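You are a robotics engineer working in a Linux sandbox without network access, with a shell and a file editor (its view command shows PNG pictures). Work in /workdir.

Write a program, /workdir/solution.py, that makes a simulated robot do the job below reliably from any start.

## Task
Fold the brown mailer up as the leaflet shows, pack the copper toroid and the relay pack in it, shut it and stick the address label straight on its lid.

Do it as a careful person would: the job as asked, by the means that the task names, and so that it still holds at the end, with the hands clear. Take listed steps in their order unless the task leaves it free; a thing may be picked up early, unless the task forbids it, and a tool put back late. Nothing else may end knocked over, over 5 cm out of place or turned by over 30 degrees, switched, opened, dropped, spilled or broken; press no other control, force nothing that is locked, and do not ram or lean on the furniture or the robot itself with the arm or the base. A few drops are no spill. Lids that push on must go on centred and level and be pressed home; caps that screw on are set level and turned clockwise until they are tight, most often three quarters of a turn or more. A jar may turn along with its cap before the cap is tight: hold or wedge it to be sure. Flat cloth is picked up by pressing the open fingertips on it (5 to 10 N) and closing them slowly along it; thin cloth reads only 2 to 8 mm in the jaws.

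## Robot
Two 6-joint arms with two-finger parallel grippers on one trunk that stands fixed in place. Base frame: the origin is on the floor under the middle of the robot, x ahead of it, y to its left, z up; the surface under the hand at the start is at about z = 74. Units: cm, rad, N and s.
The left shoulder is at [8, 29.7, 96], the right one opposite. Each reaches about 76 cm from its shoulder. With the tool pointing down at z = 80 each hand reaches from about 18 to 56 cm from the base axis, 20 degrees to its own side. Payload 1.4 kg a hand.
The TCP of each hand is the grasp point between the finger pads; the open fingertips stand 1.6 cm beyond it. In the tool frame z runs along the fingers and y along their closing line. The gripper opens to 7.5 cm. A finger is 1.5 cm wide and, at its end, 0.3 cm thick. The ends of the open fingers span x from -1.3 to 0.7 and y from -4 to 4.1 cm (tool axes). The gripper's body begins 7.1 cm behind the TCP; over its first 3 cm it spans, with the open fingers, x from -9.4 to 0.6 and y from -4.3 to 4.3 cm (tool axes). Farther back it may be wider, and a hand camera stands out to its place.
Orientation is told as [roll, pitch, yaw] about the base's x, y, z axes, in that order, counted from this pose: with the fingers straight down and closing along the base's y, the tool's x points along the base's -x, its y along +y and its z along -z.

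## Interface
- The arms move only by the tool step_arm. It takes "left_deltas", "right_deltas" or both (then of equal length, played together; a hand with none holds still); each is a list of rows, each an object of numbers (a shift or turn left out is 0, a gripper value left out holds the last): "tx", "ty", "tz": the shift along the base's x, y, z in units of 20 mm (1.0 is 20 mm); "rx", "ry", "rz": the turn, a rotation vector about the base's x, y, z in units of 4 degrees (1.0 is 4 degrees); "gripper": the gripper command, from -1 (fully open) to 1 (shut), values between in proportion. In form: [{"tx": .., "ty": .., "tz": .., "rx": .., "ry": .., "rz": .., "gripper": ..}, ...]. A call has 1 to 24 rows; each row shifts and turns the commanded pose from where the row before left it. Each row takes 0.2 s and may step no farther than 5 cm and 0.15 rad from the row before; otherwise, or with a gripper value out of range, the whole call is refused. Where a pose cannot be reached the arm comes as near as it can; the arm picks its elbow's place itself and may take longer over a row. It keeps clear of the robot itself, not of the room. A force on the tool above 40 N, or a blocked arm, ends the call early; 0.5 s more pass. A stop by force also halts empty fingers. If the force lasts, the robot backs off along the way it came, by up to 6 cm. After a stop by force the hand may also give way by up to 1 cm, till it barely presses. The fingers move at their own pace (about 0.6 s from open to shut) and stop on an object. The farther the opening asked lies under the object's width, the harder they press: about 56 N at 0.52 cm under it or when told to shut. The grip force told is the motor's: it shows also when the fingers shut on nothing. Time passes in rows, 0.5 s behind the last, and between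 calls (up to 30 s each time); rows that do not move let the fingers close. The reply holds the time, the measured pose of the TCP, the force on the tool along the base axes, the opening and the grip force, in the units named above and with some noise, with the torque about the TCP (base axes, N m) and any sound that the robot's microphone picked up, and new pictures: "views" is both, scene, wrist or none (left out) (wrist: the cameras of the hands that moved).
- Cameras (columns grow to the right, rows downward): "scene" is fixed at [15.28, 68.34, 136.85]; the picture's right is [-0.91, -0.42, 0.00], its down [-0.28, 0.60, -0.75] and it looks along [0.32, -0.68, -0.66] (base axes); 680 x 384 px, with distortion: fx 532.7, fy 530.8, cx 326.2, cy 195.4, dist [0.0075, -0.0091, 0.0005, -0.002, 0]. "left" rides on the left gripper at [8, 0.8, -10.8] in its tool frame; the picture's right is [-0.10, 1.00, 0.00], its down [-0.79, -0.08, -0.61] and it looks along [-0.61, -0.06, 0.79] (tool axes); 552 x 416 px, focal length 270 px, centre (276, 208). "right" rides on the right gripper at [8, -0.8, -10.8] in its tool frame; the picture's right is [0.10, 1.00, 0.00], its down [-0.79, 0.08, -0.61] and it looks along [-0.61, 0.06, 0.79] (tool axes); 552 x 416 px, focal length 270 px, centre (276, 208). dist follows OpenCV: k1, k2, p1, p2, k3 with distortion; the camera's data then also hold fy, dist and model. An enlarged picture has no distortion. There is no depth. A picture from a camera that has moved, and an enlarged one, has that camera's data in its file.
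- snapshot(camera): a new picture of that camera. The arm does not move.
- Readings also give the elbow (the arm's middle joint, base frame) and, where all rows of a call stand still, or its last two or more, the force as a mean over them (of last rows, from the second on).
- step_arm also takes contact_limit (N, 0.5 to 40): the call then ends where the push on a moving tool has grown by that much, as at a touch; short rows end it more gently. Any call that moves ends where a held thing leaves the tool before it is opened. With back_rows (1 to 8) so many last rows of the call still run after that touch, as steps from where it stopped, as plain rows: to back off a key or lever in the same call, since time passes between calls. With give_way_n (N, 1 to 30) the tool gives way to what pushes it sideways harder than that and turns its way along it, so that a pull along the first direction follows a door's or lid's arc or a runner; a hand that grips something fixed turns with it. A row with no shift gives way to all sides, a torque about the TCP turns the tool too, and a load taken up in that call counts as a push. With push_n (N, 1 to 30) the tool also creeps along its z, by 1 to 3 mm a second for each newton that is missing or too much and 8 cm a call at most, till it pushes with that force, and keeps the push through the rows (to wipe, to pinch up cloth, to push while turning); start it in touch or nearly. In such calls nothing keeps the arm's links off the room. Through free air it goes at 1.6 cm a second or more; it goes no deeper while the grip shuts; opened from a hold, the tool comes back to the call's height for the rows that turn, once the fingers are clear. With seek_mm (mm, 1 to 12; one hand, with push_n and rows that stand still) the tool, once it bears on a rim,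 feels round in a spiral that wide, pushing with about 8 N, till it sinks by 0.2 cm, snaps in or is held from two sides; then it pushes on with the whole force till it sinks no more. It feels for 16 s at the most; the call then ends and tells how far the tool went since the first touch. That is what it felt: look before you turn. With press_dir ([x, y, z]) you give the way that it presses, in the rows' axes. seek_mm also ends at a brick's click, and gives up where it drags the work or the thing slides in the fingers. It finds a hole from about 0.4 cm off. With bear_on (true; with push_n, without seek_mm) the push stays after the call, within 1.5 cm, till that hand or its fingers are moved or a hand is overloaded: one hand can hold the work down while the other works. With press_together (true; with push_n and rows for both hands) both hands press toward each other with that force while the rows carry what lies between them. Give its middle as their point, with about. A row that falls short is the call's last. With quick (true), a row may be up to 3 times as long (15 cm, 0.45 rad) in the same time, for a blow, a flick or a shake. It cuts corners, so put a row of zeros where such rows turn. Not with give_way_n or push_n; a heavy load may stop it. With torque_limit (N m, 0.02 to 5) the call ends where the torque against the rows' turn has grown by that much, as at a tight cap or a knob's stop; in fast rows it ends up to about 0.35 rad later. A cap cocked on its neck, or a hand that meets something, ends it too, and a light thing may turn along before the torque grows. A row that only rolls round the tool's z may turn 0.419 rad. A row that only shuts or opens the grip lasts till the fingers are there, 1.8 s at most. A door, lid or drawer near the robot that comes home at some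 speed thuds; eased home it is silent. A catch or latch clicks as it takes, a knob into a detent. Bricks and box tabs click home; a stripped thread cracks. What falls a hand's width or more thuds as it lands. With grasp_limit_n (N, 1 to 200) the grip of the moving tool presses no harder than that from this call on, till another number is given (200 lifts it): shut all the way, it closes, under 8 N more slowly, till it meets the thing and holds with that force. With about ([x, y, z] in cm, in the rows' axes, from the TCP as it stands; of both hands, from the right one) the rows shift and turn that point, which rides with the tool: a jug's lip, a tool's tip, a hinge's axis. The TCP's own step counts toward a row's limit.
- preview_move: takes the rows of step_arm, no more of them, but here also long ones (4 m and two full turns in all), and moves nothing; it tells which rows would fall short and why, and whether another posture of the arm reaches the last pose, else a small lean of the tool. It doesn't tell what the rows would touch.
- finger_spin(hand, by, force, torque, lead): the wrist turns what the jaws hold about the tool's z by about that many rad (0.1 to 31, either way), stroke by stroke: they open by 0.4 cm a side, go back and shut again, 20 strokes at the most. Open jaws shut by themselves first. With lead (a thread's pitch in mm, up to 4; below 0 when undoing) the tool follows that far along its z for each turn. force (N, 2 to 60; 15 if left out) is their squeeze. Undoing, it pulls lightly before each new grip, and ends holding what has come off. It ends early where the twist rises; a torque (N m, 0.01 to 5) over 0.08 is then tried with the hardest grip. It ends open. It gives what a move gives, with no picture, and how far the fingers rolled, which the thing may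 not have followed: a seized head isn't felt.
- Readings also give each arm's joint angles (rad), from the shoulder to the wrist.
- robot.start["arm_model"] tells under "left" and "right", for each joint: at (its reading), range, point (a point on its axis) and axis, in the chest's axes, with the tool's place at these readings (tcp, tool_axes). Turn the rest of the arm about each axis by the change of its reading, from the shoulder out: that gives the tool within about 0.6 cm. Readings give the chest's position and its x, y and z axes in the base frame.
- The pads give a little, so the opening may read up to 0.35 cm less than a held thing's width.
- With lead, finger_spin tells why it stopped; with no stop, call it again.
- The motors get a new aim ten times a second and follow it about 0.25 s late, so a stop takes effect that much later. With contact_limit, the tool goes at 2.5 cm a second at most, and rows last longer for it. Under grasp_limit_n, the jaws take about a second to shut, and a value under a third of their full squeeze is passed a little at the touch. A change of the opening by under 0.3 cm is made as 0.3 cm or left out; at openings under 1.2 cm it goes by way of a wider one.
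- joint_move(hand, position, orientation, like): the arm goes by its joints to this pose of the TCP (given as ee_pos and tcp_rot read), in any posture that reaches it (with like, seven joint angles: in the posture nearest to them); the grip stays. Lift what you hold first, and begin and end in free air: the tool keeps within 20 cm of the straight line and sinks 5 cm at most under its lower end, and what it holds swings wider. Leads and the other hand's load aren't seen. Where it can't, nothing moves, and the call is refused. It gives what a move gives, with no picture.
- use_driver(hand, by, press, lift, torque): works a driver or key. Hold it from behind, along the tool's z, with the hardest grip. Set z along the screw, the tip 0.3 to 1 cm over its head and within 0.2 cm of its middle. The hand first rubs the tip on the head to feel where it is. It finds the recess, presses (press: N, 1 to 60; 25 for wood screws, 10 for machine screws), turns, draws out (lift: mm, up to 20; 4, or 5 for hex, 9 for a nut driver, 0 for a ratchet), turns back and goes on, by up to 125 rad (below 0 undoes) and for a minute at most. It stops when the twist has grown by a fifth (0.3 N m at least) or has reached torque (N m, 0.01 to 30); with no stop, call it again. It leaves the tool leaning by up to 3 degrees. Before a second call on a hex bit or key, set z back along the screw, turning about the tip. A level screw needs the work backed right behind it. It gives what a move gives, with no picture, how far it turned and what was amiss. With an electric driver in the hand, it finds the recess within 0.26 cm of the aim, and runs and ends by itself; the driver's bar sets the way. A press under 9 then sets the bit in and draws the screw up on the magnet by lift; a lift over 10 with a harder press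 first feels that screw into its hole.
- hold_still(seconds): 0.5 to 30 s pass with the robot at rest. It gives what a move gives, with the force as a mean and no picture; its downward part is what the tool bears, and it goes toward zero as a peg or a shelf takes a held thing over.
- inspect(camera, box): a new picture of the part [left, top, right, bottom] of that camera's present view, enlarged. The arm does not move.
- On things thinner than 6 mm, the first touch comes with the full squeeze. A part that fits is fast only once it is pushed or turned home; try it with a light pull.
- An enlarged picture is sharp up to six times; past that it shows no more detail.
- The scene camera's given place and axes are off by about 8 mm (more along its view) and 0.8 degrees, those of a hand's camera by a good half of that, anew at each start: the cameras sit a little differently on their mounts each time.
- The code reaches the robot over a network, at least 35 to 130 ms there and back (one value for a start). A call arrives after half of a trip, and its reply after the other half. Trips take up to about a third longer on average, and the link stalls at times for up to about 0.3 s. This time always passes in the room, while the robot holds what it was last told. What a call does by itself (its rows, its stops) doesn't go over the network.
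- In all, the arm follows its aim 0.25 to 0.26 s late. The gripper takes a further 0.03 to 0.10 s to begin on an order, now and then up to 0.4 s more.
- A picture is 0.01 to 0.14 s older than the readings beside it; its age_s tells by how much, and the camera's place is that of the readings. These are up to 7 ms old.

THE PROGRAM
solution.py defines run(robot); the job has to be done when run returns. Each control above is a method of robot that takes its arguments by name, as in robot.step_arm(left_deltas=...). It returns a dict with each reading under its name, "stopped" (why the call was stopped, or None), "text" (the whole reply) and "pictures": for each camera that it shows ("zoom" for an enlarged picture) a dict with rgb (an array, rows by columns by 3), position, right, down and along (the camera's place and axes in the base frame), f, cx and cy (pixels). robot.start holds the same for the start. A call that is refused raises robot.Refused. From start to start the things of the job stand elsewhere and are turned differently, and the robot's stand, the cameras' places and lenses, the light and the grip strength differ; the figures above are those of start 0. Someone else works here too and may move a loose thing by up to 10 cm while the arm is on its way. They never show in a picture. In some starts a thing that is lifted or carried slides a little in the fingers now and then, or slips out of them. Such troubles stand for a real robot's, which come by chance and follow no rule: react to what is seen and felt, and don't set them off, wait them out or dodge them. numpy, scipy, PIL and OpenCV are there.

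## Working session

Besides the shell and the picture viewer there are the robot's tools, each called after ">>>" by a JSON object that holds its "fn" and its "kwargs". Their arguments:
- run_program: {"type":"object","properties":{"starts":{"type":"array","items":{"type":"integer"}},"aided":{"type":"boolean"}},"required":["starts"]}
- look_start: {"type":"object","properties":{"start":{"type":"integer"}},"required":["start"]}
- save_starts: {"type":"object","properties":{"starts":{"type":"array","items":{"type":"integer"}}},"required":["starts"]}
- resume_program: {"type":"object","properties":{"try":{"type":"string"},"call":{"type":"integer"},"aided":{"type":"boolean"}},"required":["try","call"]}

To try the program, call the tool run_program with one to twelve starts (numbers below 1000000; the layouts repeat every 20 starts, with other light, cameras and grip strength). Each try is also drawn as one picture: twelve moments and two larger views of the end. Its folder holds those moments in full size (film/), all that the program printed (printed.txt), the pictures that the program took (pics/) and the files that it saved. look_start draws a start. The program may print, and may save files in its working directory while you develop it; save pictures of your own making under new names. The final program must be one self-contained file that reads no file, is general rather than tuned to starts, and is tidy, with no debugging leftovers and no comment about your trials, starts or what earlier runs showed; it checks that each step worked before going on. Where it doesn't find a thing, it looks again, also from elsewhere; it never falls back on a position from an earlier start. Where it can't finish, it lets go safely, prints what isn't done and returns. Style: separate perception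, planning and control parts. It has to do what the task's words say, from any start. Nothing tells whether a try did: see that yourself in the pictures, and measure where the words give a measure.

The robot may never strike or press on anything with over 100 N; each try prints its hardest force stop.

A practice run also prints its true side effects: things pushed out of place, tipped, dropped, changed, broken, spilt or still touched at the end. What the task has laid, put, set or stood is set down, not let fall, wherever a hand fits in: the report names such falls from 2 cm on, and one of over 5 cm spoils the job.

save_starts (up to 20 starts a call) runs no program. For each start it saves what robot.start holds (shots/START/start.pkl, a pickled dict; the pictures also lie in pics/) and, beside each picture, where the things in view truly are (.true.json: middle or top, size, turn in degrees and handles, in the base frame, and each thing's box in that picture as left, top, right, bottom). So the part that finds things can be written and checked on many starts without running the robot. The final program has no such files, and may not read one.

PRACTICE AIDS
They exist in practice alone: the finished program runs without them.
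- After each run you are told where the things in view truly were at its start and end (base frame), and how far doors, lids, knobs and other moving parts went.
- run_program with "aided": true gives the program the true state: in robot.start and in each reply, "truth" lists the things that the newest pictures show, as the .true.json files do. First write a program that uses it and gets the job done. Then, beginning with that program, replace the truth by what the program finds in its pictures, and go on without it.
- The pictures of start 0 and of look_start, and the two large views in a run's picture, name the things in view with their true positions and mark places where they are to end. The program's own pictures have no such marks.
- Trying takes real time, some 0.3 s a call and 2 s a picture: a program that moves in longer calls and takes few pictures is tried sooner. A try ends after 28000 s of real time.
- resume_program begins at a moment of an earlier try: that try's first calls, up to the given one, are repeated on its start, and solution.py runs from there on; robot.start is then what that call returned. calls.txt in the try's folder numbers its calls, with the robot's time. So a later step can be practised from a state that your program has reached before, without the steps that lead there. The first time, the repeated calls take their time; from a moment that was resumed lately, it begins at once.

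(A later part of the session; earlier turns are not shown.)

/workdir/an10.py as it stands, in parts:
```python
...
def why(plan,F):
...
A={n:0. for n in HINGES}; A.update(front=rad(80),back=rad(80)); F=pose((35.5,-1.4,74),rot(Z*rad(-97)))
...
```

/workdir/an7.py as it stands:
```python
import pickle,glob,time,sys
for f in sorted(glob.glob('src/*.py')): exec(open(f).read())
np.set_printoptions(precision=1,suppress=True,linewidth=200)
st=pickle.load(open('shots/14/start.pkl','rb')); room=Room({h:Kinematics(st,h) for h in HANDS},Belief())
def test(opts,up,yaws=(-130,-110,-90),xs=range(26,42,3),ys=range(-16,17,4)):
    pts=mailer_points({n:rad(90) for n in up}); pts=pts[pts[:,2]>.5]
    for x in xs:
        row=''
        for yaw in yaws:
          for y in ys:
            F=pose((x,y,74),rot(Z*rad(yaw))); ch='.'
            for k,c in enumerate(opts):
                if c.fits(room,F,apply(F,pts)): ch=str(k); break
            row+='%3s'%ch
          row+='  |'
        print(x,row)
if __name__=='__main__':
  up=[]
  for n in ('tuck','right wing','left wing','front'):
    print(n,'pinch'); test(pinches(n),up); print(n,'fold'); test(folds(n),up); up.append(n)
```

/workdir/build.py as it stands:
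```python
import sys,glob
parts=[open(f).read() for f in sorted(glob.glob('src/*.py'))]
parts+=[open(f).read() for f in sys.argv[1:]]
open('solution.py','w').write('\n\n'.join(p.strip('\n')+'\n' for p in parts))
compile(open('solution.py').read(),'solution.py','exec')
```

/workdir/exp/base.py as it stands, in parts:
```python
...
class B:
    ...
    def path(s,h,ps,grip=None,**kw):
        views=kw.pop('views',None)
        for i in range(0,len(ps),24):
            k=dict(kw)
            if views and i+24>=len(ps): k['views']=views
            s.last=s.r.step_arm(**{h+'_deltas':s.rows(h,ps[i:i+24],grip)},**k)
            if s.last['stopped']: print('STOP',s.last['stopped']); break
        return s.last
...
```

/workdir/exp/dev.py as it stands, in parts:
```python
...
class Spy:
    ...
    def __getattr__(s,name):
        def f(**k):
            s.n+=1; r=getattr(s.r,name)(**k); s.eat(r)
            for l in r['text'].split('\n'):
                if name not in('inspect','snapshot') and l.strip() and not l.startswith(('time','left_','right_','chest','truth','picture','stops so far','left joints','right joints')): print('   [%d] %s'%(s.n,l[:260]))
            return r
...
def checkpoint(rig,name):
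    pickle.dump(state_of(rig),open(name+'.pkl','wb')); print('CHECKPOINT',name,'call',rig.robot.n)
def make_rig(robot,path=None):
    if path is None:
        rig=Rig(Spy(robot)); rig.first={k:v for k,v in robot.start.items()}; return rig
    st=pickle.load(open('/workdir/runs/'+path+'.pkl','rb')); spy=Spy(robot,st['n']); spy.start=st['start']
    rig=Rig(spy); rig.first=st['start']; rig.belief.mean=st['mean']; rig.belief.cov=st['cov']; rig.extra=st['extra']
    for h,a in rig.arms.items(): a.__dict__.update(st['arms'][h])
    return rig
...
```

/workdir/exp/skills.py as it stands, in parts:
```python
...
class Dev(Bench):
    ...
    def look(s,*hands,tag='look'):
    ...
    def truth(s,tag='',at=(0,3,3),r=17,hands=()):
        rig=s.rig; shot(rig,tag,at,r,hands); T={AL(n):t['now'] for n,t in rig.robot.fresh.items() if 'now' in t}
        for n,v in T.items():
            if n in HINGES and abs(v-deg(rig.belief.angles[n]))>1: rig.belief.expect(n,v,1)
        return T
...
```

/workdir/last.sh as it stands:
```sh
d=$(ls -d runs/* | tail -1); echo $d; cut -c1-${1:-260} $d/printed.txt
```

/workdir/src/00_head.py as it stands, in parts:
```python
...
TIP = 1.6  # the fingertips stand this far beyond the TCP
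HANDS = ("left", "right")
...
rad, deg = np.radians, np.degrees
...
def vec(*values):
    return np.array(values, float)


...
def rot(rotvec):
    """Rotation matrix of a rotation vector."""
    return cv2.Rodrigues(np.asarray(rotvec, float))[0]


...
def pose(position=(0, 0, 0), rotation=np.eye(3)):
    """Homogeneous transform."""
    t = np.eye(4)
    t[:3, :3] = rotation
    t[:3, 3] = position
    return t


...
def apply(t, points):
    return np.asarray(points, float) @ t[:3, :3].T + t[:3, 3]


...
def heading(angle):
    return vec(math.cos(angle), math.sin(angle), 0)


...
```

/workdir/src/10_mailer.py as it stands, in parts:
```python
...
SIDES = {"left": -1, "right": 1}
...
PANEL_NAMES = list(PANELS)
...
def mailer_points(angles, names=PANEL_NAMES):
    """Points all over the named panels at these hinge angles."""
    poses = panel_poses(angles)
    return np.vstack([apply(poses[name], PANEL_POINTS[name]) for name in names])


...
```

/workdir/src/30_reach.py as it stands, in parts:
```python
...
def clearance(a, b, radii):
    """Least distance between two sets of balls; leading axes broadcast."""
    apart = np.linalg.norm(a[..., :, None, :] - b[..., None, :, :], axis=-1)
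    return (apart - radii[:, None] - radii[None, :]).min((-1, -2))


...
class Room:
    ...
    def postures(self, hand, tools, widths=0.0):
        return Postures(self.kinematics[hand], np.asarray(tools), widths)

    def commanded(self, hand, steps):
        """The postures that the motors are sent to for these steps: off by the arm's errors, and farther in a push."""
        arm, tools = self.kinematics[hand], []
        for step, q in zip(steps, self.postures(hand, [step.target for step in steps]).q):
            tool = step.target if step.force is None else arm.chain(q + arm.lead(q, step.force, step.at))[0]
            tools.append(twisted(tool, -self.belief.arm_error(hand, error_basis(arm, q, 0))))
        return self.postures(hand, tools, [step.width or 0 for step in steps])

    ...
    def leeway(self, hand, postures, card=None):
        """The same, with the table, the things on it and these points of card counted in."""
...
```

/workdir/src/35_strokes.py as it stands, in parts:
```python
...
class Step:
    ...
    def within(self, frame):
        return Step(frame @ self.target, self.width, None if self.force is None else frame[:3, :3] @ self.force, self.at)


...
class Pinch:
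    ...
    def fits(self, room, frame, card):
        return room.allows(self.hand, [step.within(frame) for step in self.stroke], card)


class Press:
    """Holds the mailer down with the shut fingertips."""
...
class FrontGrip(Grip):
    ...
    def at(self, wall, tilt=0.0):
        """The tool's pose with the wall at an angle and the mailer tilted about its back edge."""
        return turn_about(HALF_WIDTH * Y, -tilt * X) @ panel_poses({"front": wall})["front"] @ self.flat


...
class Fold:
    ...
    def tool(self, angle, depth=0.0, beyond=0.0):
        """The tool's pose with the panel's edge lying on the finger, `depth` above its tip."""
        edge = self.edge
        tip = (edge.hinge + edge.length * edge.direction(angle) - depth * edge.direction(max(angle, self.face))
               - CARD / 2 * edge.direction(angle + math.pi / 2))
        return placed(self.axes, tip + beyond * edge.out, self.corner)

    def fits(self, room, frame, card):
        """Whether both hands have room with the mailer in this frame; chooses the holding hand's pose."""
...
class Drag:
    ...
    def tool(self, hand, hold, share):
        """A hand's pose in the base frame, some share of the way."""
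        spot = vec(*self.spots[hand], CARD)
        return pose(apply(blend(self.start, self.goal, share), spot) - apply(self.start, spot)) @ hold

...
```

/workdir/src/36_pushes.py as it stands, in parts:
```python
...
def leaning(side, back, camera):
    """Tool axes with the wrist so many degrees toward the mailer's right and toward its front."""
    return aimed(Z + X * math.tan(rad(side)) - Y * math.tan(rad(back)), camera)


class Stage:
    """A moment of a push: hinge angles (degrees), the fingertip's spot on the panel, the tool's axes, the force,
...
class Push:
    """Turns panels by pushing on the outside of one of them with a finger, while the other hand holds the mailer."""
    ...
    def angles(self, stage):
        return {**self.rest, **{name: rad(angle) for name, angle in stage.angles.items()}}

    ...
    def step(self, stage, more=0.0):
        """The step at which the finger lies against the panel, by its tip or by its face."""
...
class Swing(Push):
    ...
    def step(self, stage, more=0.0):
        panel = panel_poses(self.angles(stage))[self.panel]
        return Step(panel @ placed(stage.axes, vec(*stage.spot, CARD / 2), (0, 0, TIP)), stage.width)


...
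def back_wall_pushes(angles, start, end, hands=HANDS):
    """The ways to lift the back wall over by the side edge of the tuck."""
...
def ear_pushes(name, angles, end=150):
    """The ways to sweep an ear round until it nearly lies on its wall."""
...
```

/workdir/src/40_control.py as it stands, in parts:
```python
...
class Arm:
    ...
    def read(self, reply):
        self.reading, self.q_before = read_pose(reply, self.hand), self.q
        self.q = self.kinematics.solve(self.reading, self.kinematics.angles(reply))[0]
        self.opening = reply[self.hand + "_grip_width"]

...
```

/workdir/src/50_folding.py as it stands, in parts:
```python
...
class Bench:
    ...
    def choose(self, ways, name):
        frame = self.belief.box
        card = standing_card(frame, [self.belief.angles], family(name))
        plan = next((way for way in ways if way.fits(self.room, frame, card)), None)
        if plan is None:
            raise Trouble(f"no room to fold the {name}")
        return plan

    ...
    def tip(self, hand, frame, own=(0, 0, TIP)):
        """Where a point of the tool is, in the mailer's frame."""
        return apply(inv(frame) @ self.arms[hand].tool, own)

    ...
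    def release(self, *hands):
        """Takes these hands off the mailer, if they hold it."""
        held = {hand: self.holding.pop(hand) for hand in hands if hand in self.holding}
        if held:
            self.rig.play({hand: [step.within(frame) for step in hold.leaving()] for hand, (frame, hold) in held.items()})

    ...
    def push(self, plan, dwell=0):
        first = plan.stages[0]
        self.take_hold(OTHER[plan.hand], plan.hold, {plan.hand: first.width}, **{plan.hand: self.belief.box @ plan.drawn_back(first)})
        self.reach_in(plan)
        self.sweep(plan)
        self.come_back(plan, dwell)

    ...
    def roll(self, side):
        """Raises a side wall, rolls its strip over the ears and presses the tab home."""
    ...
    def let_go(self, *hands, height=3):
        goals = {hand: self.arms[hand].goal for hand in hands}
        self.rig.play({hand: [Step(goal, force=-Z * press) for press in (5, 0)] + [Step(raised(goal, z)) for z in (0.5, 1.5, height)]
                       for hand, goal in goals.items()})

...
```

View /workdir/v/a.jpg

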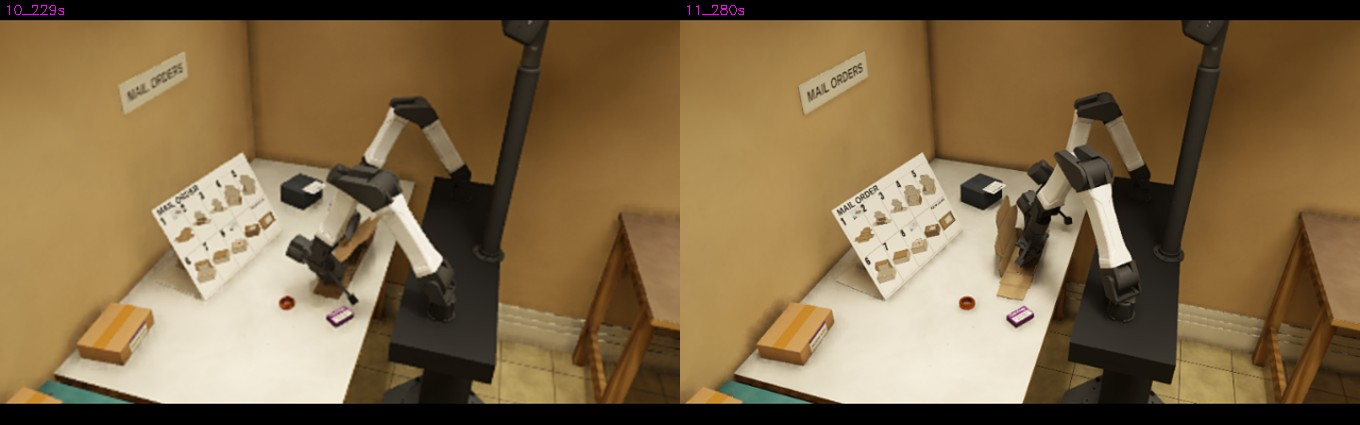

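```bash
cd /workdir
python3 - <<'EOF'
p='exp/dev.py'; s=open(p).read()
s=s.replace("""            for l in r['text'].split('\\n'):""","""            if 'left_ee_pos' in r and name!='snapshot':
                open('log.txt','a').write('%d %.1f %s '%(s.n,r['time'],''.join(h[0]+str(len(k[h+'_deltas'])) for h in HANDS if h+'_deltas' in k) or name)+' | '.join('%s w%.2f f%s'%(r[h+'_ee_pos'],r[h+'_grip_width'],r[h+'_wrist_force']) for h in HANDS)+'\\n')
            for l in r['text'].split('\\n'):""")
open(p,'w').write(s)
EOF
cat > exp/e55.py <<'EOF'
def run(robot):
    rig=make_rig(robot,'090_start14/back'); b=Dev(rig); A=lambda:rig.belief.angles
    b.holding=rig.extra.get('holding') or {'left':(rig.belief.box,Press(np.eye(3),vec(0,0,0)))}
    h=[h for h in HANDS if b.tip(h,rig.belief.box)[2]<1][0]; print(h)
    b.holding={}; b.let_go(h)
    for n in ('right back ear','right front ear','left back ear','left front ear'):
        plan=b.choose(ear_pushes(n,A()),n); print(n,apply(plan.hold.tool,[0,0,TIP]),-plan.hold.tool[:3,2],plan.hold.tool[:3,0])
        b.push(plan,2); b.truth(n.replace(' ','_'))
    plan=b.choose(back_wall_pushes(A(),deg(A()['back']),97),'back'); plan.returns[0].angles['back']=84
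    b.push(plan,10); b.release(*HANDS); b.look(*HANDS); b.truth('upright'); checkpoint(rig,'upright')
    for side in ('right','left'):
        b.roll(side); b.look(*HANDS); b.truth(side); checkpoint(rig,side+'_rolled')
EOF
python3 build.py exp/dev.py exp/skills.py exp/e55.py
cat > an21.py <<'EOF'
from an10 import *
A.update(front=rad(80),back=rad(84)); F=pose((37.54,-1.1,74),rot(Z*rad(-94.6)))
for p in ear_pushes('right back ear',A):
    if p.fits(room,F,None):
        print(apply(p.hold.tool,[0,0,TIP]),-p.hold.tool[:3,2],p.hold.tool[:3,0])
        H=room.postures('left',F@p.hold.tool)
        for st in p.stages:
            for more in (0,2,5):
                x=p.step(st,more).within(F); W=room.postures('right',x.target); C=room.commanded('right',[x])
                print(round(st.angles['right back ear']),more,'true %.1f cmd %.1f'%(clearance(H.centres,W.centres,W.radii),clearance(H.centres,C.centres[0],W.radii)),end=' | ')
            print()
    why(p,F)
EOF
python3 an21.py
```

```text
[-3.6 -0.5  0.6] [-0.7 -0.1  0.7] [-0.7 -0.1 -0.7]
0 0 true 16.4 cmd 16.4 | 0 2 true 16.4 cmd 15.8 | 0 5 true 16.4 cmd 15.0 | 
25 0 true 15.3 cmd 14.7 | 25 2 true 15.3 cmd 14.2 | 25 5 true 15.3 cmd 13.8 | 
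56 0 true 14.1 cmd 13.5 | 56 2 true 14.1 cmd 12.9 | 56 5 true 14.1 cmd 12.3 | 
88 0 true 12.3 cmd 11.8 | 88 2 true 12.3 cmd 11.2 | 88 5 true 12.3 cmd 10.5 | 
119 0 true 10.6 cmd 10.3 | 119 2 true 10.6 cmd 9.9 | 119 5 true 10.6 cmd 9.5 | 
150 0 true 7.5 cmd 7.4 | 150 2 true 7.5 cmd 7.5 | 150 5 true 7.5 cmd 7.7 | 
right margin 27.0 lee 2.2 cmd 4.8 [3.5, 3.3, 3.2, 3.1, 3.0, 3.0, 2.7, 0.8, 1.4, 2.3, 1.7] ('right wing', 47) fits True
right margin 34.0 lee 3.5 cmd 6.2 [3.1, 3.3, 3.1, 2.9, 2.1, 1.0, 0.2, 1.3, 2.9, 2.4, 1.6] ('right wing', 47) fits False
```

>>> {"fn": "resume_program", "kwargs": {"try": "090_start14", "call": 155, "aided": true}}

```text
start 14: the program crashed; ended at 472 s after 150 calls; force stops 0; side effects: order front is still touched; picture: runs/091_start14/film.png
truly, at the start (base frame, cm): brown mailer middle [38.2, 2.4, 74.1], turned -85.0 degrees; copper toroid middle [48.5, 26.3, 74.8], turned 20.0 degrees; brown mailer inside top [38.6, 2.4, 74.3], turned -85.0 degrees; relay pack middle [32.5, 27.2, 74.8], turned -124.0 degrees; address label middle [57.9, -29.0, 81.6], turned -109.0 degrees; brown mailer left wall top middle [36.9, 17.1, 74.1], turned to -0.0 degrees (shut 90.0, open 0.0); brown mailer left inner wall middle [36.7, 20.1, 74.1], turned to -0.0 degrees (shut 90.0, open 0.0); brown mailer left outer wall middle [37.2, 14.0, 74.1], turned to -0.0 degrees (shut 90.0, open 0.0); brown mailer right front ear middle [32.0, -8.7, 74.1], turned to -0.0 degrees (shut 90.0, open 0.0); brown mailer left front ear middle [30.2, 12.1, 74.1], turned to -0.0 degrees (shut 90.0, open 0.0); brown mailer front wall middle [31.0, 1.7, 74.1], turned to 0.0 degrees (shut 90.0, open 0.0); brown mailer left back ear middle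 [44.5, 13.4, 74.1], turned to 0.0 degrees (shut 90.0, open 0.0); brown mailer right outer wall middle [39.3, -9.2, 74.1], turned to -0.0 degrees (shut 90.0, open 0.0); brown mailer right wall top middle [39.5, -12.4, 74.1], turned to -0.0 degrees (shut 90.0, open 0.0); brown mailer right inner wall middle [39.8, -15.4, 74.1], turned to -0.0 degrees (shut 90.0, open 0.0); brown mailer left lid wing middle [51.8, 13.3, 74.1], turned to 0.0 degrees (shut 90.0, open 0.0)
truly, at the end (base frame, cm): brown mailer middle [38.5, -0.3, 74.1], turned -91.0 degrees; copper toroid middle [48.5, 26.3, 74.8], turned 20.0 degrees; brown mailer inside top [38.9, -0.3, 74.3], turned -91.0 degrees; relay pack middle [32.5, 27.2, 74.8], turned -124.0 degrees; address label middle [57.9, -29.0, 81.6], turned -109.0 degrees; brown mailer left front ear middle [36.0, 8.3, 76.8], turned to 85.6 degrees (shut 90.0, open 0.0); brown mailer front wall middle [33.9, -0.3, 76.9], turned to 89.4 degrees (shut 90.0, open 0.0); brown mailer right front ear middle [34.8, -10.4, 76.8], turned to 32.5 degrees (shut 90.0, open 0.0); brown mailer left back ear middle [41.8, 8.4, 77.1], turned to 80.7 degrees (shut 90.0, open 0.0); brown mailer right back ear middle [41.5, -9.3, 77.1], turned to 76.1 degrees (shut 90.0, open 0.0); brown mailer left outer wall middle [38.7, 11.3, 74.2], turned to 0.2 degrees (shut 90.0, open 0.0); brown mailer right outer wall middle [38.3, -12.0, 74.2], turned to 0.0 degrees (shut 90.0, open 0.0); brown mailer right lid wing middle [44.5, -10.1, 84.0], turned to 5.0 degrees (shut 90.0, open 0.0); brown mailer back wall middle [43.5, -0.4, 76.9], turned to 79.4 degrees (shut 90.0, open 0.0); brown mailer right wall top middle [38.2, -15.1, 74.3], turned to 22.5 degrees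 (shut 90.0, open 0.0); brown mailer left wall top middle [38.7, 14.4, 74.2], turned to 0.7 degrees (shut 90.0, open 0.0)
truly, parts that move: brown mailer left wall top turns from 90 (shut) to 0 (open) degrees: -0 at the start, -0 to 0.8 on the way, 0.7 at the end; brown mailer left inner wall turns from 90 (shut) to 0 (open) degrees: -0 at the start, -0.1 to -0 on the way, -0.1 at the end; brown mailer left outer wall turns from 90 (shut) to 0 (open) degrees: -0 at the start, -0.1 to 1.5 on the way, 0.2 at the end; brown mailer right front ear turns from 90 (shut) to 0 (open) degrees: -0 at the start, -1 to 63.1 on the way, 32.5 at the end; brown mailer left front ear turns from 90 (shut) to 0 (open) degrees: -0 at the start, -1.1 to 152.1 on the way, 85.6 at the end; brown mailer front wall turns from 90 (shut) to 0 (open) degrees: 0 at the start, 0 to 94.9 on the way, 89.4 at the end; brown mailer left back ear turns from 90 (shut) to 0 (open) degrees: 0 at the start, -12.3 to 143.3 on the way, 80.7 at the end; brown mailer right outer wall turns from 90 (shut) to 0 (open) degrees: -0 at the start, -0 to 4.9 on the way, 0 at the end
 lbe=80/80 lfe=85/85 lt=0/0 lid=0/1 rbe=76/75 rg=5/3 tuck=0/0 t 395.3
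   at [82, 8, 2] lag [-0.12  0.12  0.63] more -0.2 {'tuck': 1, 'lid': 1, 'back': 87}
14 pushed [38.7, -0.8, 74.2] -92.0 1 bw=87 fw=71 lbe=80 lfe=85 llw=-3 lwt=0 lid=1 rbe=76 rlw=5 tf=0
15 look n 177 box 38.44 -0.82 -91.6 true [38.6, -0.8, 74.2] -92.0 0 back=84/83 front=71/70 lbe=80/80 lfe=85/85 lt=0/0 lg=-1/-1 lid=1/1 rbe=76/75 rg=5/4 tuck=0/0 t 417.2
16 upright [38.6, -0.8, 74.2] -92.0 0 bw=84 fw=71 lbe=80 lfe=85 llw=-1 lwt=0 lid=1 rlw=5 tf=0
CHECKPOINT upright call 267
17 look n 119 box 38.42 -0.84 -91.7 true [38.6, -0.8, 74.2] -92.0 0 front=71/70 lbe=80/80 lfe=85/85 lt=0/0 lg=-1/-1 lid=1/1 rfe=37/37 t 421.9
18 under [38.3, -0.1, 75.5] -91.0 14 bw=80 fw=75 lbe=80 lfe=85 lwt=0 lid=1 rbe=76 rfe=37 row=1
   at [40, 22, 10] lag [ 0.35 -0.   -0.12] more 0.0 {'ri': -1, 'rt': 23, 'ro': 0, 'back': 80}
   at [65, 22, 10] lag [0.18 0.39 0.25] more 0.0 {'ro': 0, 'rt': 23, 'back': 80, 'ri': -1}
   at [88, 24, 10] lag [ 0.35  0.29 -0.03] more 0.0 {'lid': 1, 'back': 80, 'ro': 0}
   at [92, 48, 12] lag [0.18 0.52 0.43] more 0.0 {'lid': 1, 'ro': 0, 'back': 80, 'rt': 23}
   at [91, 76, 12] lag [-0.01  0.92  0.58] more 0.0 {'ro': 0, 'rt': 23, 'back': 80, 'lid': 1, 'ri': -1}
   at [90, 96, 20] lag [-0.75  0.92  0.65] more 0.0 {'ro': 0, 'rt': 23, 'ri': -1, 'back': 80}
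   at [90, 96, 48] lag [-0.84  0.71  0.5 ] more 0.0 {'ro': 0, 'rt': 23, 'ri': -1, 'back': 80}
   at [90, 90, 70] lag [-0.87  0.5   0.44] more 0.0 {'ro': 0, 'rt': 23, 'ri': -1, 'back': 80}
light 0.0 45.1 [ 8.39 -0.05  1.65]
stroked 0.0 44.9 [ 8.92 -0.84  0.52] 0 [-1.0, 1.3, 11.8]
light 0.0 45.3 [ 8.43 -0.14  1.68]
stroked 0.0 45.1 [ 8.93 -0.91  0.5 ] 0 [-0.1, -2.0, 14.2]
light 0.0 45.0 [ 8.44 -0.2   1.76]
stroked 0.0 45.7 [ 8.99 -0.84  0.55] 0 [-0.7, 0.1, 10.0]
Traceback (most recent call last):
  File "solution.py", line 1873, in run
    b.roll(side); b.look(*HANDS); b.truth(side); checkpoint(rig,side+'_rolled')
    ~~~~~~^^^^^^
  File "solution.py", line 1653, in roll
    self.seat_tab(side, frame, plan.stages[-1].axes)
    ~~~~~~~~~~~~~^^^^^^^^^^^^^^^^^^^^^^^^^^^^^^^^^^^
  File "solution.py", line 1675, in seat_tab
    raise Trouble(f"the {side} wall's tab did not click")
<run_path>.Trouble: the right wall's tab did not click
```

```bash
cd /workdir; ./last.sh 170 | grep -v "^   at \[[0-9]*, [0-9]*, " | head -60; head -24 runs/091_start14/log.txt
```

```text
runs/091_start14
left
right back ear [-5.44 -0.23  0.37] [-0.23 -0.27  0.94] [-0.97  0.   -0.24]
1 look n 99 box 37.44 -1.07 -94.5 true [37.5, -1.0, 74.2] -95.0 0 back=83/84 front=80/80 lbe=0/-1 lfe=-1/0 lt=0/0 lid=1/1 rbe=0/0 t 264.8
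   at [25, 90] lag [0.17 0.41 0.37] more -1.0 {'rbe': 31, 'back': 84}
   at [56, 84] lag [ 0.02 -0.29  0.14] more -0.1 {'rbe': 47, 'back': 89}
   at [87, 78] lag [0.05 0.05 0.31] more -0.2 {'rbe': 91, 'back': 84}
   at [119, 73] lag [ 0.05 -0.72  0.16] more 0.0 {'rbe': 107, 'back': 78}
   at [150, 70] lag [-0.05 -0.65 -0.22] more -0.5 {'rbe': 134, 'back': 71, 'lid': 1}
2 pushed [38.4, -0.4, 74.1] -87.0 0 bw=71 fw=80 lfe=-1 low=0 lwt=0 lid=0 rbe=134 rfe=-1 rlw=4
3 right_back_ear [38.4, -0.4, 74.1] -87.0 0 bw=71 fw=80 lfe=-1 low=0 lwt=0 rbe=76 rfe=-1 rlw=4
right front ear [0.11 0.06 0.48] [-0.36 -0.42  0.83] [ 0.24 -0.91 -0.35]
   CHEAT box [37.44 -1.07] -94.5
4 look n 161 box 38.21 -0.34 -87.3 true [38.4, -0.4, 74.1] -87.0 0 back=71/70 front=80/80 lfe=-1/0 lo=0/0 lid=0/1 rbe=76/75 rfe=-1/-1 rg=4/4 t 301.8
   at [23, 90] lag [0.25 0.15 0.14] more 0.0 {'rfe': 23, 'front': 95, 'back': 71, 'lid': 1}
   at [55, 85] lag [0.09 0.17 0.05] more 1.1 {'rfe': 63, 'front': 93, 'back': 71, 'lid': 1}
   at [87, 79] lag [ 0.73 -0.19 -0.33] more -1.0 {'rfe': 50, 'front': 74, 'back': 71, 'lid': 1}
   at [118, 73] lag [ 0.07  0.13 -0.  ] more -1.0 {'rfe': 47, 'front': 74, 'back': 71, 'lid': 1}
   at [150, 70] lag [ 0.22  0.33 -0.05] more -1.0 {'rfe': 47, 'front': 74, 'back': 71, 'lid': 1}
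5 pushed [38.4, -0.4, 74.1] -87.0 0 bw=71 fw=74 lfe=0 low=0 lid=0 rbe=76 rfe=46
6 right_front_ear [38.4, -0.4, 74.1] -87.0 0 bw=71 fw=73 lfe=0 low=0 lid=0 rbe=76 rfe=37 rlw=4
left back ear [-0.15 -0.03  0.59] [ 0.17 -0.64  0.75] [-0.2  -0.77 -0.61]
7 look n 55 box 38.20 -0.37 -87.7 true [38.4, -0.4, 74.1] -87.0 0 back=71/70 front=73/73 lfe=0/0 lo=0/0 lt=0/0 lid=0/1 rbe=76/75 rfe=37/37 t 331.8
   at [24, 90] lag [-0.15  0.71  0.59] more -1.0 {'lbe': 37, 'back': 77, 'lid': 1}
   at [56, 85] lag [ 0.1  -0.5   0.22] more -0.6 {'lbe': 47, 'back': 82, 'lid': 1}
   at [87, 78] lag [-0.04  0.06  0.29] more -0.6 {'lbe': 88, 'back': 82, 'lid': 1}
   at [119, 73] lag [ 0.49 -0.15  0.8 ] more -0.3 {'lbe': 104, 'back': 80, 'lid': 1}
   at [150, 70] lag [ 0.02 -0.27  0.02] more -0.6 {'lbe': 143, 'back': 71, 'lid': 1}
8 pushed [38.7, -0.9, 74.1] -92.0 0 bw=71 fw=73 lbe=143 lfe=0 lwt=0 lid=0 rbe=76 rfe=37
9 left_back_ear [38.7, -0.9, 74.1] -92.0 0 bw=71 fw=73 lbe=80 lfe=0 lwt=0 lid=0 rbe=76 rfe=37
left front ear [-0.13  0.06  0.48] [ 0.37 -0.4   0.83] [-0.2  -0.91 -0.35]
   CHEAT box [38.2  -0.37] -87.7
10 look n 108 box 38.52 -0.86 -91.4 true [38.7, -0.9, 74.1] -92.0 0 back=71/70 front=73/74 lbe=80/80 lfe=0/0 lt=0/0 lid=0/1 rbe=76/75 rfe=37/37 t 366.3
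   at [25, 90] lag [-0.2  -0.08  0.06] more -0.2 {'lfe': 22, 'front': 95, 'back': 71, 'lid': 1}
   at [56, 85] lag [0.11 0.46 0.27] more 1.0 {'lfe': 44, 'front': 94, 'back': 71, 'lid': 1}
   at [87, 78] lag [-0.47 -0.11 -0.24] more -1.0 {'lfe': 102, 'front': 77, 'back': 71, 'lid': 1}
   at [119, 73] lag [ 0.06 -0.09 -0.07] more -0.9 {'lfe': 122, 'front': 73, 'back': 71, 'lid': 1}
   at [150, 70] lag [-0.14 -0.11 -0.16] more -0.8 {'lfe': 152, 'front': 71, 'back': 71, 'lid': 1}
11 pushed [38.7, -0.9, 74.1] -92.0 0 bw=71 fw=71 lbe=80 lfe=152 lwt=0 lid=0 rbe=76 rfe=37
12 left_front_ear [38.7, -0.9, 74.1] -92.0 0 bw=71 fw=71 lbe=80 lfe=85 lwt=0 lid=0 rbe=76 rfe=37
13 look n 186 box 38.60 -0.91 -91.8 true [38.7, -0.8, 74.1] -92.0 0 back=71/70 front=71/69 lbe=80/80 lfe=85/85 lt=0/0 lid=0/1 rbe=76/75 rg=5/3 tuck=0/0 t 395.3
14 pushed [38.7, -0.8, 74.2] -92.0 1 bw=87 fw=71 lbe=80 lfe=85 llw=-3 lwt=0 lid=1 rbe=76 rlw=5 tf=0
15 look n 177 box 38.44 -0.82 -91.6 true [38.6, -0.8, 74.2] -92.0 0 back=84/83 front=71/70 lbe=80/80 lfe=85/85 lt=0/0 lg=-1/-1 lid=1/1 rbe=76/75 rg=5/4 tuck=0/0 t 417.2
16 upright [38.6, -0.8, 74.2] -92.0 0 bw=84 fw=71 lbe=80 lfe=85 llw=-1 lwt=0 lid=1 rlw=5 tf=0
CHECKPOINT upright call 267
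17 look n 119 box 38.42 -0.84 -91.7 true [38.6, -0.8, 74.2] -92.0 0 front=71/70 lbe=80/80 lfe=85/85 lt=0/0 lg=-1/-1 lid=1/1 rfe=37/37 t 421.9
18 under [38.3, -0.1, 75.5] -91.0 14 bw=80 fw=75 lbe=80 lfe=85 lwt=0 lid=1 rbe=76 rfe=37 row=1
light 0.0 45.1 [ 8.39 -0.05  1.65]
stroked 0.0 44.9 [ 8.92 -0.84  0.52] 0 [-1.0, 1.3, 11.8]
light 0.0 45.3 [ 8.43 -0.14  1.68]
stroked 0.0 45.1 [ 8.93 -0.91  0.5 ] 0 [-0.1, -2.0, 14.2]
light 0.0 45.0 [ 8.44 -0.2   1.76]
stroked 0.0 45.7 [ 8.99 -0.84  0.55] 0 [-0.7, 0.1, 10.0]
Traceback (most recent call last):
  File "solution.py", line 1873, in run
    b.roll(side); b.look(*HANDS); b.truth(side); checkpoint(rig,side+'_rolled')
156 256.7 l6 [36.12, 11.44, 78.21] w0.00 f[-2.5, -1.3, -3.3] | [45.15, -6.2, 85.89] w0.00 f[1.4, 0.2, -3.2]
157 263.0 l24r24 [39.25, 2.66, 92.95] w0.00 f[1.8, -0.7, 1.8] | [45.47, -17.77, 92.96] w0.00 f[2.3, -0.7, 3.1]
158 264.8 l6r6 [37.53, 3.95, 78.18] w0.00 f[1.1, 0.1, 2.5] | [43.85, -17.62, 79.8] w0.00 f[1.5, -0.6, 1.5]
161 267.4 l8 [36.8, 4.05, 75.95] w0.00 f[1.1, 0.2, 18.9] | [43.82, -17.6, 79.78] w0.00 f[0.9, -0.8, 0.1]
162 269.4 r7 [36.8, 4.05, 75.95] w0.00 f[1.1, 0.0, 19.6] | [43.52, -14.36, 77.27] w0.00 f[0.2, -1.1, 2.3]
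163 271.0 r5 [36.8, 4.05, 75.95] w0.00 f[0.9, 0.7, 19.4] | [39.46, -13.95, 77.13] w0.00 f[6.9, -2.8, -4.7]
164 272.0 r2 [36.8, 4.05, 75.95] w0.00 f[1.4, 0.1, 19.4] | [39.58, -14.01, 77.23] w0.00 f[4.3, -0.8, -6.2]
165 273.0 r2 [36.8, 4.05, 75.95] w0.00 f[1.5, -0.5, 19.5] | [39.88, -14.16, 77.33] w0.00 f[-0.3, -0.1, -5.4]
167 274.5 r4 [36.79, 4.06, 75.95] w0.00 f[0.5, 0.8, 19.6] | [39.15, -13.33, 77.92] w0.00 f[5.5, -1.9, -5.2]
168 275.4 r2 [36.79, 4.06, 75.95] w0.00 f[0.1, 1.3, 20.7] | [38.71, -13.08, 77.84] w0.00 f[5.2, -2.6, -4.0]
170 277.0 r4 [36.79, 4.06, 75.95] w0.00 f[1.1, 0.4, 19.7] | [37.73, -11.1, 78.14] w0.00 f[3.6, -1.9, -5.9]
172 280.3 r13 [37.06, 4.58, 75.96] w0.00 f[-1.9, -0.3, 22.2] | [39.44, -10.45, 78.1] w0.00 f[-0.1, -6.0, -6.7]
173 281.3 r2 [37.04, 4.58, 75.94] w0.00 f[1.7, 0.3, 19.3] | [39.08, -9.04, 78.55] w0.00 f[-0.6, -1.2, -3.7]
175 284.4 r12 [37.04, 4.58, 75.94] w0.00 f[0.4, 0.3, 20.9] | [40.27, -7.71, 78.48] w0.00 f[-3.6, -3.2, 3.4]
177 287.0 hold_still [37.04, 4.58, 75.93] w0.00 f[0.5, 0.1, 20.6] | [40.29, -7.68, 78.49] w0.00 f[-2.8, -2.8, 2.5]
179 292.6 r24 [37.04, 4.58, 75.94] w0.00 f[0.2, -0.2, 20.0] | [37.94, -12.1, 78.14] w0.00 f[-4.7, 1.2, 3.2]
180 294.2 r5 [37.04, 4.58, 75.94] w0.00 f[0.8, 1.2, 19.9] | [36.29, -15.41, 80.84] w0.00 f[3.7, 2.0, -2.6]
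182 296.2 l6 [37.33, 4.35, 78.82] w0.00 f[0.2, -0.1, -3.7] | [36.27, -15.42, 80.84] w0.00 f[2.6, 1.3, -2.8]
183 301.8 l24r24 [37.65, -1.62, 78.74] w0.00 f[0.2, -1.5, 3.0] | [28.27, -15.8, 80.55] w0.00 f[0.5, -1.6, 3.7]
186 304.4 l8 [37.47, -0.67, 75.97] w0.00 f[-2.2, -0.7, 16.4] | [28.27, -15.8, 80.53] w0.00 f[1.3, -3.0, 4.2]
187 306.5 r7 [37.47, -0.67, 75.97] w0.00 f[-1.9, -0.8, 16.1] | [31.4, -13.1, 77.03] w0.00 f[-3.3, -4.3, 3.8]
188 308.0 r5 [37.48, -0.67, 75.97] w0.00 f[-1.0, 0.4, 16.7] | [34.74, -12.77, 77.53] w0.00 f[-7.9, -0.2, 2.5]
190 309.3 r3 [37.48, -0.66, 75.97] w0.00 f[-2.4, -0.4, 16.6] | [35.16, -12.26, 77.52] w0.00 f[-8.4, -4.4, 3.4]
191 310.3 r2 [37.49, -0.66, 75.97] w0.00 f[-1.9, 0.5, 16.7] | [35.93, -11.84, 77.88] w0.00 f[-4.0, -5.9, 1.3]
```

```bash
cd /workdir
cat > an22.py <<'EOF'
from an10 import *
import itertools
name=sys.argv[1]; hand,wall=name.split()[:2]; s=SIDES[hand]
A.update(front=rad(84),back=rad(84))
frames=[pose((x,y,74),rot(Z*rad(yaw))) for x,y,yaw in ((35,0,-90),(39,0,-90),(37,2,-96),(37,-2,-84))]
opts=list(itertools.product(range(20,66,5),range(-15,51,5),range(0,141,10)))
AX=[leaning(s*a,b,s*heading(rad(-s*t))) for a,b,t in opts]
P=Push(hand,name,A,[],[],None)
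tab={}
for ear in (0,22,45,67,90,112,135,156):
    v=(1 if wall=='back' else -1)*(4.55+np.interp(ear,[0,156],[2.3,1.8]))
    steps=[P.step(Stage({name:ear,wall:92},(11.5*s,v),ax,1.8)) for ax in AX]
    T=np.array([x.target for x in steps]); tipc=np.array([TIP-x.at[2] for x in steps])
    sc=np.full(len(opts),9.)
    ang={**A,name:rad(ear),wall:rad(92)}
    others=mailer_points(ang,[n for n in PANEL_NAMES if n!=name]); others=others[others[:,2]>.6]
    for F in frames:
        p=room.postures(hand,F@T); sc=np.minimum(sc,room.leeway(hand,p,apply(F,others)))
    sc[tipc>.3]-=.8
    tab[ear]=sc; k=np.argsort(-sc)[:4]; print(ear,[(opts[i],round(sc[i],1)) for i in k])
R=Rotation.from_matrix(np.array(AX)).as_quat(); D=deg(2*np.arccos(np.clip(np.abs(R@R.T),0,1)))
for floor in (1.6,1.3,1.0,.7):
    cost=None; back=[]
    for ear,sc in tab.items():
        c=np.where(sc>=floor,-2*np.minimum(sc,2),1e4)
        if cost is not None:
            M=cost[:,None]+D**2/100; j=M.argmin(0); back.append(j); c=c+M.min(0)
        cost=c
    i=cost.argmin(); path=[i]
    for j in back[::-1]: path.append(j[path[-1]])
    print(floor,round(cost.min()),[(opts[i],float(round(tab[e][i],1))) for e,i in zip(tab,path[::-1])])
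EOF
python3 an22.py "right back ear"; python3 an22.py "right front ear"
```

```text
0 [((60, -10, 50), np.float64(2.9)), ((60, -15, 60), np.float64(2.9)), ((60, -15, 50), np.float64(2.9)), ((60, -5, 50), np.float64(2.9))]
22 [((60, 30, 70), np.float64(2.9)), ((60, 25, 80), np.float64(2.9)), ((60, 20, 80), np.float64(2.9)), ((60, 15, 90), np.float64(2.9))]
45 [((55, 45, 110), np.float64(2.9)), ((55, 40, 120), np.float64(2.9)), ((55, 45, 120), np.float64(2.9)), ((55, 45, 100), np.float64(2.9))]
67 [((45, 45, 140), np.float64(2.8)), ((35, 40, 140), np.float64(2.8)), ((40, 40, 140), np.float64(2.8)), ((25, 35, 140), np.float64(2.8))]
90 [((50, 25, 0), np.float64(2.7)), ((35, 35, 140), np.float64(2.6)), ((30, 35, 130), np.float64(2.6)), ((40, 35, 140), np.float64(2.6))]
112 [((40, 30, 10), np.float64(2.3)), ((45, 30, 10), np.float64(2.3)), ((50, 25, 0), np.float64(2.3)), ((40, 35, 140), np.float64(2.3))]
135 [((30, 30, 10), np.float64(1.8)), ((25, 30, 0), np.float64(1.8)), ((30, 25, 0), np.float64(1.7)), ((50, 30, 10), np.float64(1.7))]
156 [((20, 30, 10), np.float64(1.4)), ((25, 30, 10), np.float64(1.4)), ((30, 30, 10), np.float64(1.4)), ((20, 35, 20), np.float64(1.3))]
1.6 10005 [((60, 25, 50), 2.0), ((60, 25, 50), 2.7), ((60, 25, 50), 2.6), ((60, 30, 50), 1.6), ((45, 35, 30), 1.9), ((45, 35, 20), 2.1), ((45, 30, 10), 1.7), ((45, 30, 10), 0.9)]
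1.3 -6 [((50, 50, 80), 2.1), ((45, 50, 80), 1.9), ((40, 50, 80), 1.3), ((40, 50, 70), 1.4), ((40, 45, 50), 1.5), ((40, 40, 40), 1.6), ((35, 40, 30), 1.3), ((20, 35, 20), 1.3)]
1.0 -16 [((50, 50, 80), 2.1), ((50, 50, 80), 2.1), ((45, 50, 80), 1.8), ((40, 50, 80), 2.2), ((35, 50, 80), 1.4), ((30, 50, 80), 1.1), ((20, 50, 80), 1.1), ((30, 50, 60), 1.0)]
0.7 -28 [((55, 45, 100), 2.0), ((55, 45, 100), 2.0), ((55, 45, 100), 2.9), ((55, 45, 100), 2.7), ((55, 45, 100), 2.5), ((55, 45, 100), 2.1), ((55, 50, 100), 1.5), ((55, 50, 100), 0.8)]
0 [((40, -10, 110), np.float64(2.6)), ((50, 15, 0), np.float64(2.6)), ((35, -5, 110), np.float64(2.5)), ((45, 20, 0), np.float64(2.5))]
22 [((40, 30, 40), np.float64(2.5)), ((35, 20, 140), np.float64(2.5)), ((50, 5, 0), np.float64(2.5)), ((50, 10, 0), np.float64(2.5))]
45 [((55, 15, 40), np.float64(2.7)), ((50, 15, 30), np.float64(2.7)), ((45, 20, 40), np.float64(2.7)), ((50, 20, 40), np.float64(2.7))]
67 [((45, 20, 30), np.float64(2.6)), ((40, 20, 30), np.float64(2.6)), ((45, 25, 30), np.float64(2.6)), ((45, 15, 20), np.float64(2.5))]
90 [((45, 5, 10), np.float64(2.4)), ((40, 0, 140), np.float64(2.4)), ((50, 10, 110), np.float64(2.4)), ((55, 15, 110), np.float64(2.4))]
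112 [((40, 5, 140), np.float64(2.2)), ((55, 15, 110), np.float64(2.2)), ((60, 20, 110), np.float64(2.2)), ((45, 10, 130), np.float64(2.2))]
135 [((55, 10, 120), np.float64(1.7)), ((60, 10, 110), np.float64(1.7)), ((65, 20, 90), np.float64(1.6)), ((60, 15, 110), np.float64(1.6))]
156 [((50, -15, 0), np.float64(1.1)), ((45, -15, 0), np.float64(1.1)), ((45, -5, 140), np.float64(1.0)), ((50, 0, 140), np.float64(1.0))]
1.6 9973 [((45, 5, 130), 2.2), ((45, 5, 130), 1.9), ((45, 5, 130), 2.5), ((45, 5, 130), 2.5), ((45, 10, 130), 2.4), ((45, 10, 130), 2.2), ((50, 10, 130), 1.6), ((50, 10, 130), 0.7)]
1.3 9973 [((45, 5, 140), 2.0), ((45, 5, 140), 1.9), ((45, 5, 140), 2.5), ((45, 5, 140), 2.4), ((45, 5, 140), 2.4), ((45, 5, 140), 2.0), ((45, 5, 140), 1.6), ((45, 5, 140), 0.8)]
1.0 -28 [((45, 10, 0), 2.5), ((45, 5, 0), 2.5), ((45, 5, 0), 2.3), ((45, 5, 0), 2.1), ((45, 0, 0), 2.2), ((45, 0, 0), 2.0), ((45, -5, 0), 1.5), ((45, -15, 0), 1.1)]
0.7 -29 [((45, 5, 140), 2.0), ((45, 5, 140), 1.9), ((45, 5, 140), 2.5), ((45, 5, 140), 2.4), ((45, 5, 140), 2.4), ((45, 5, 140), 2.0), ((45, 5, 140), 1.6), ((45, 0, 140), 1.0)]
```

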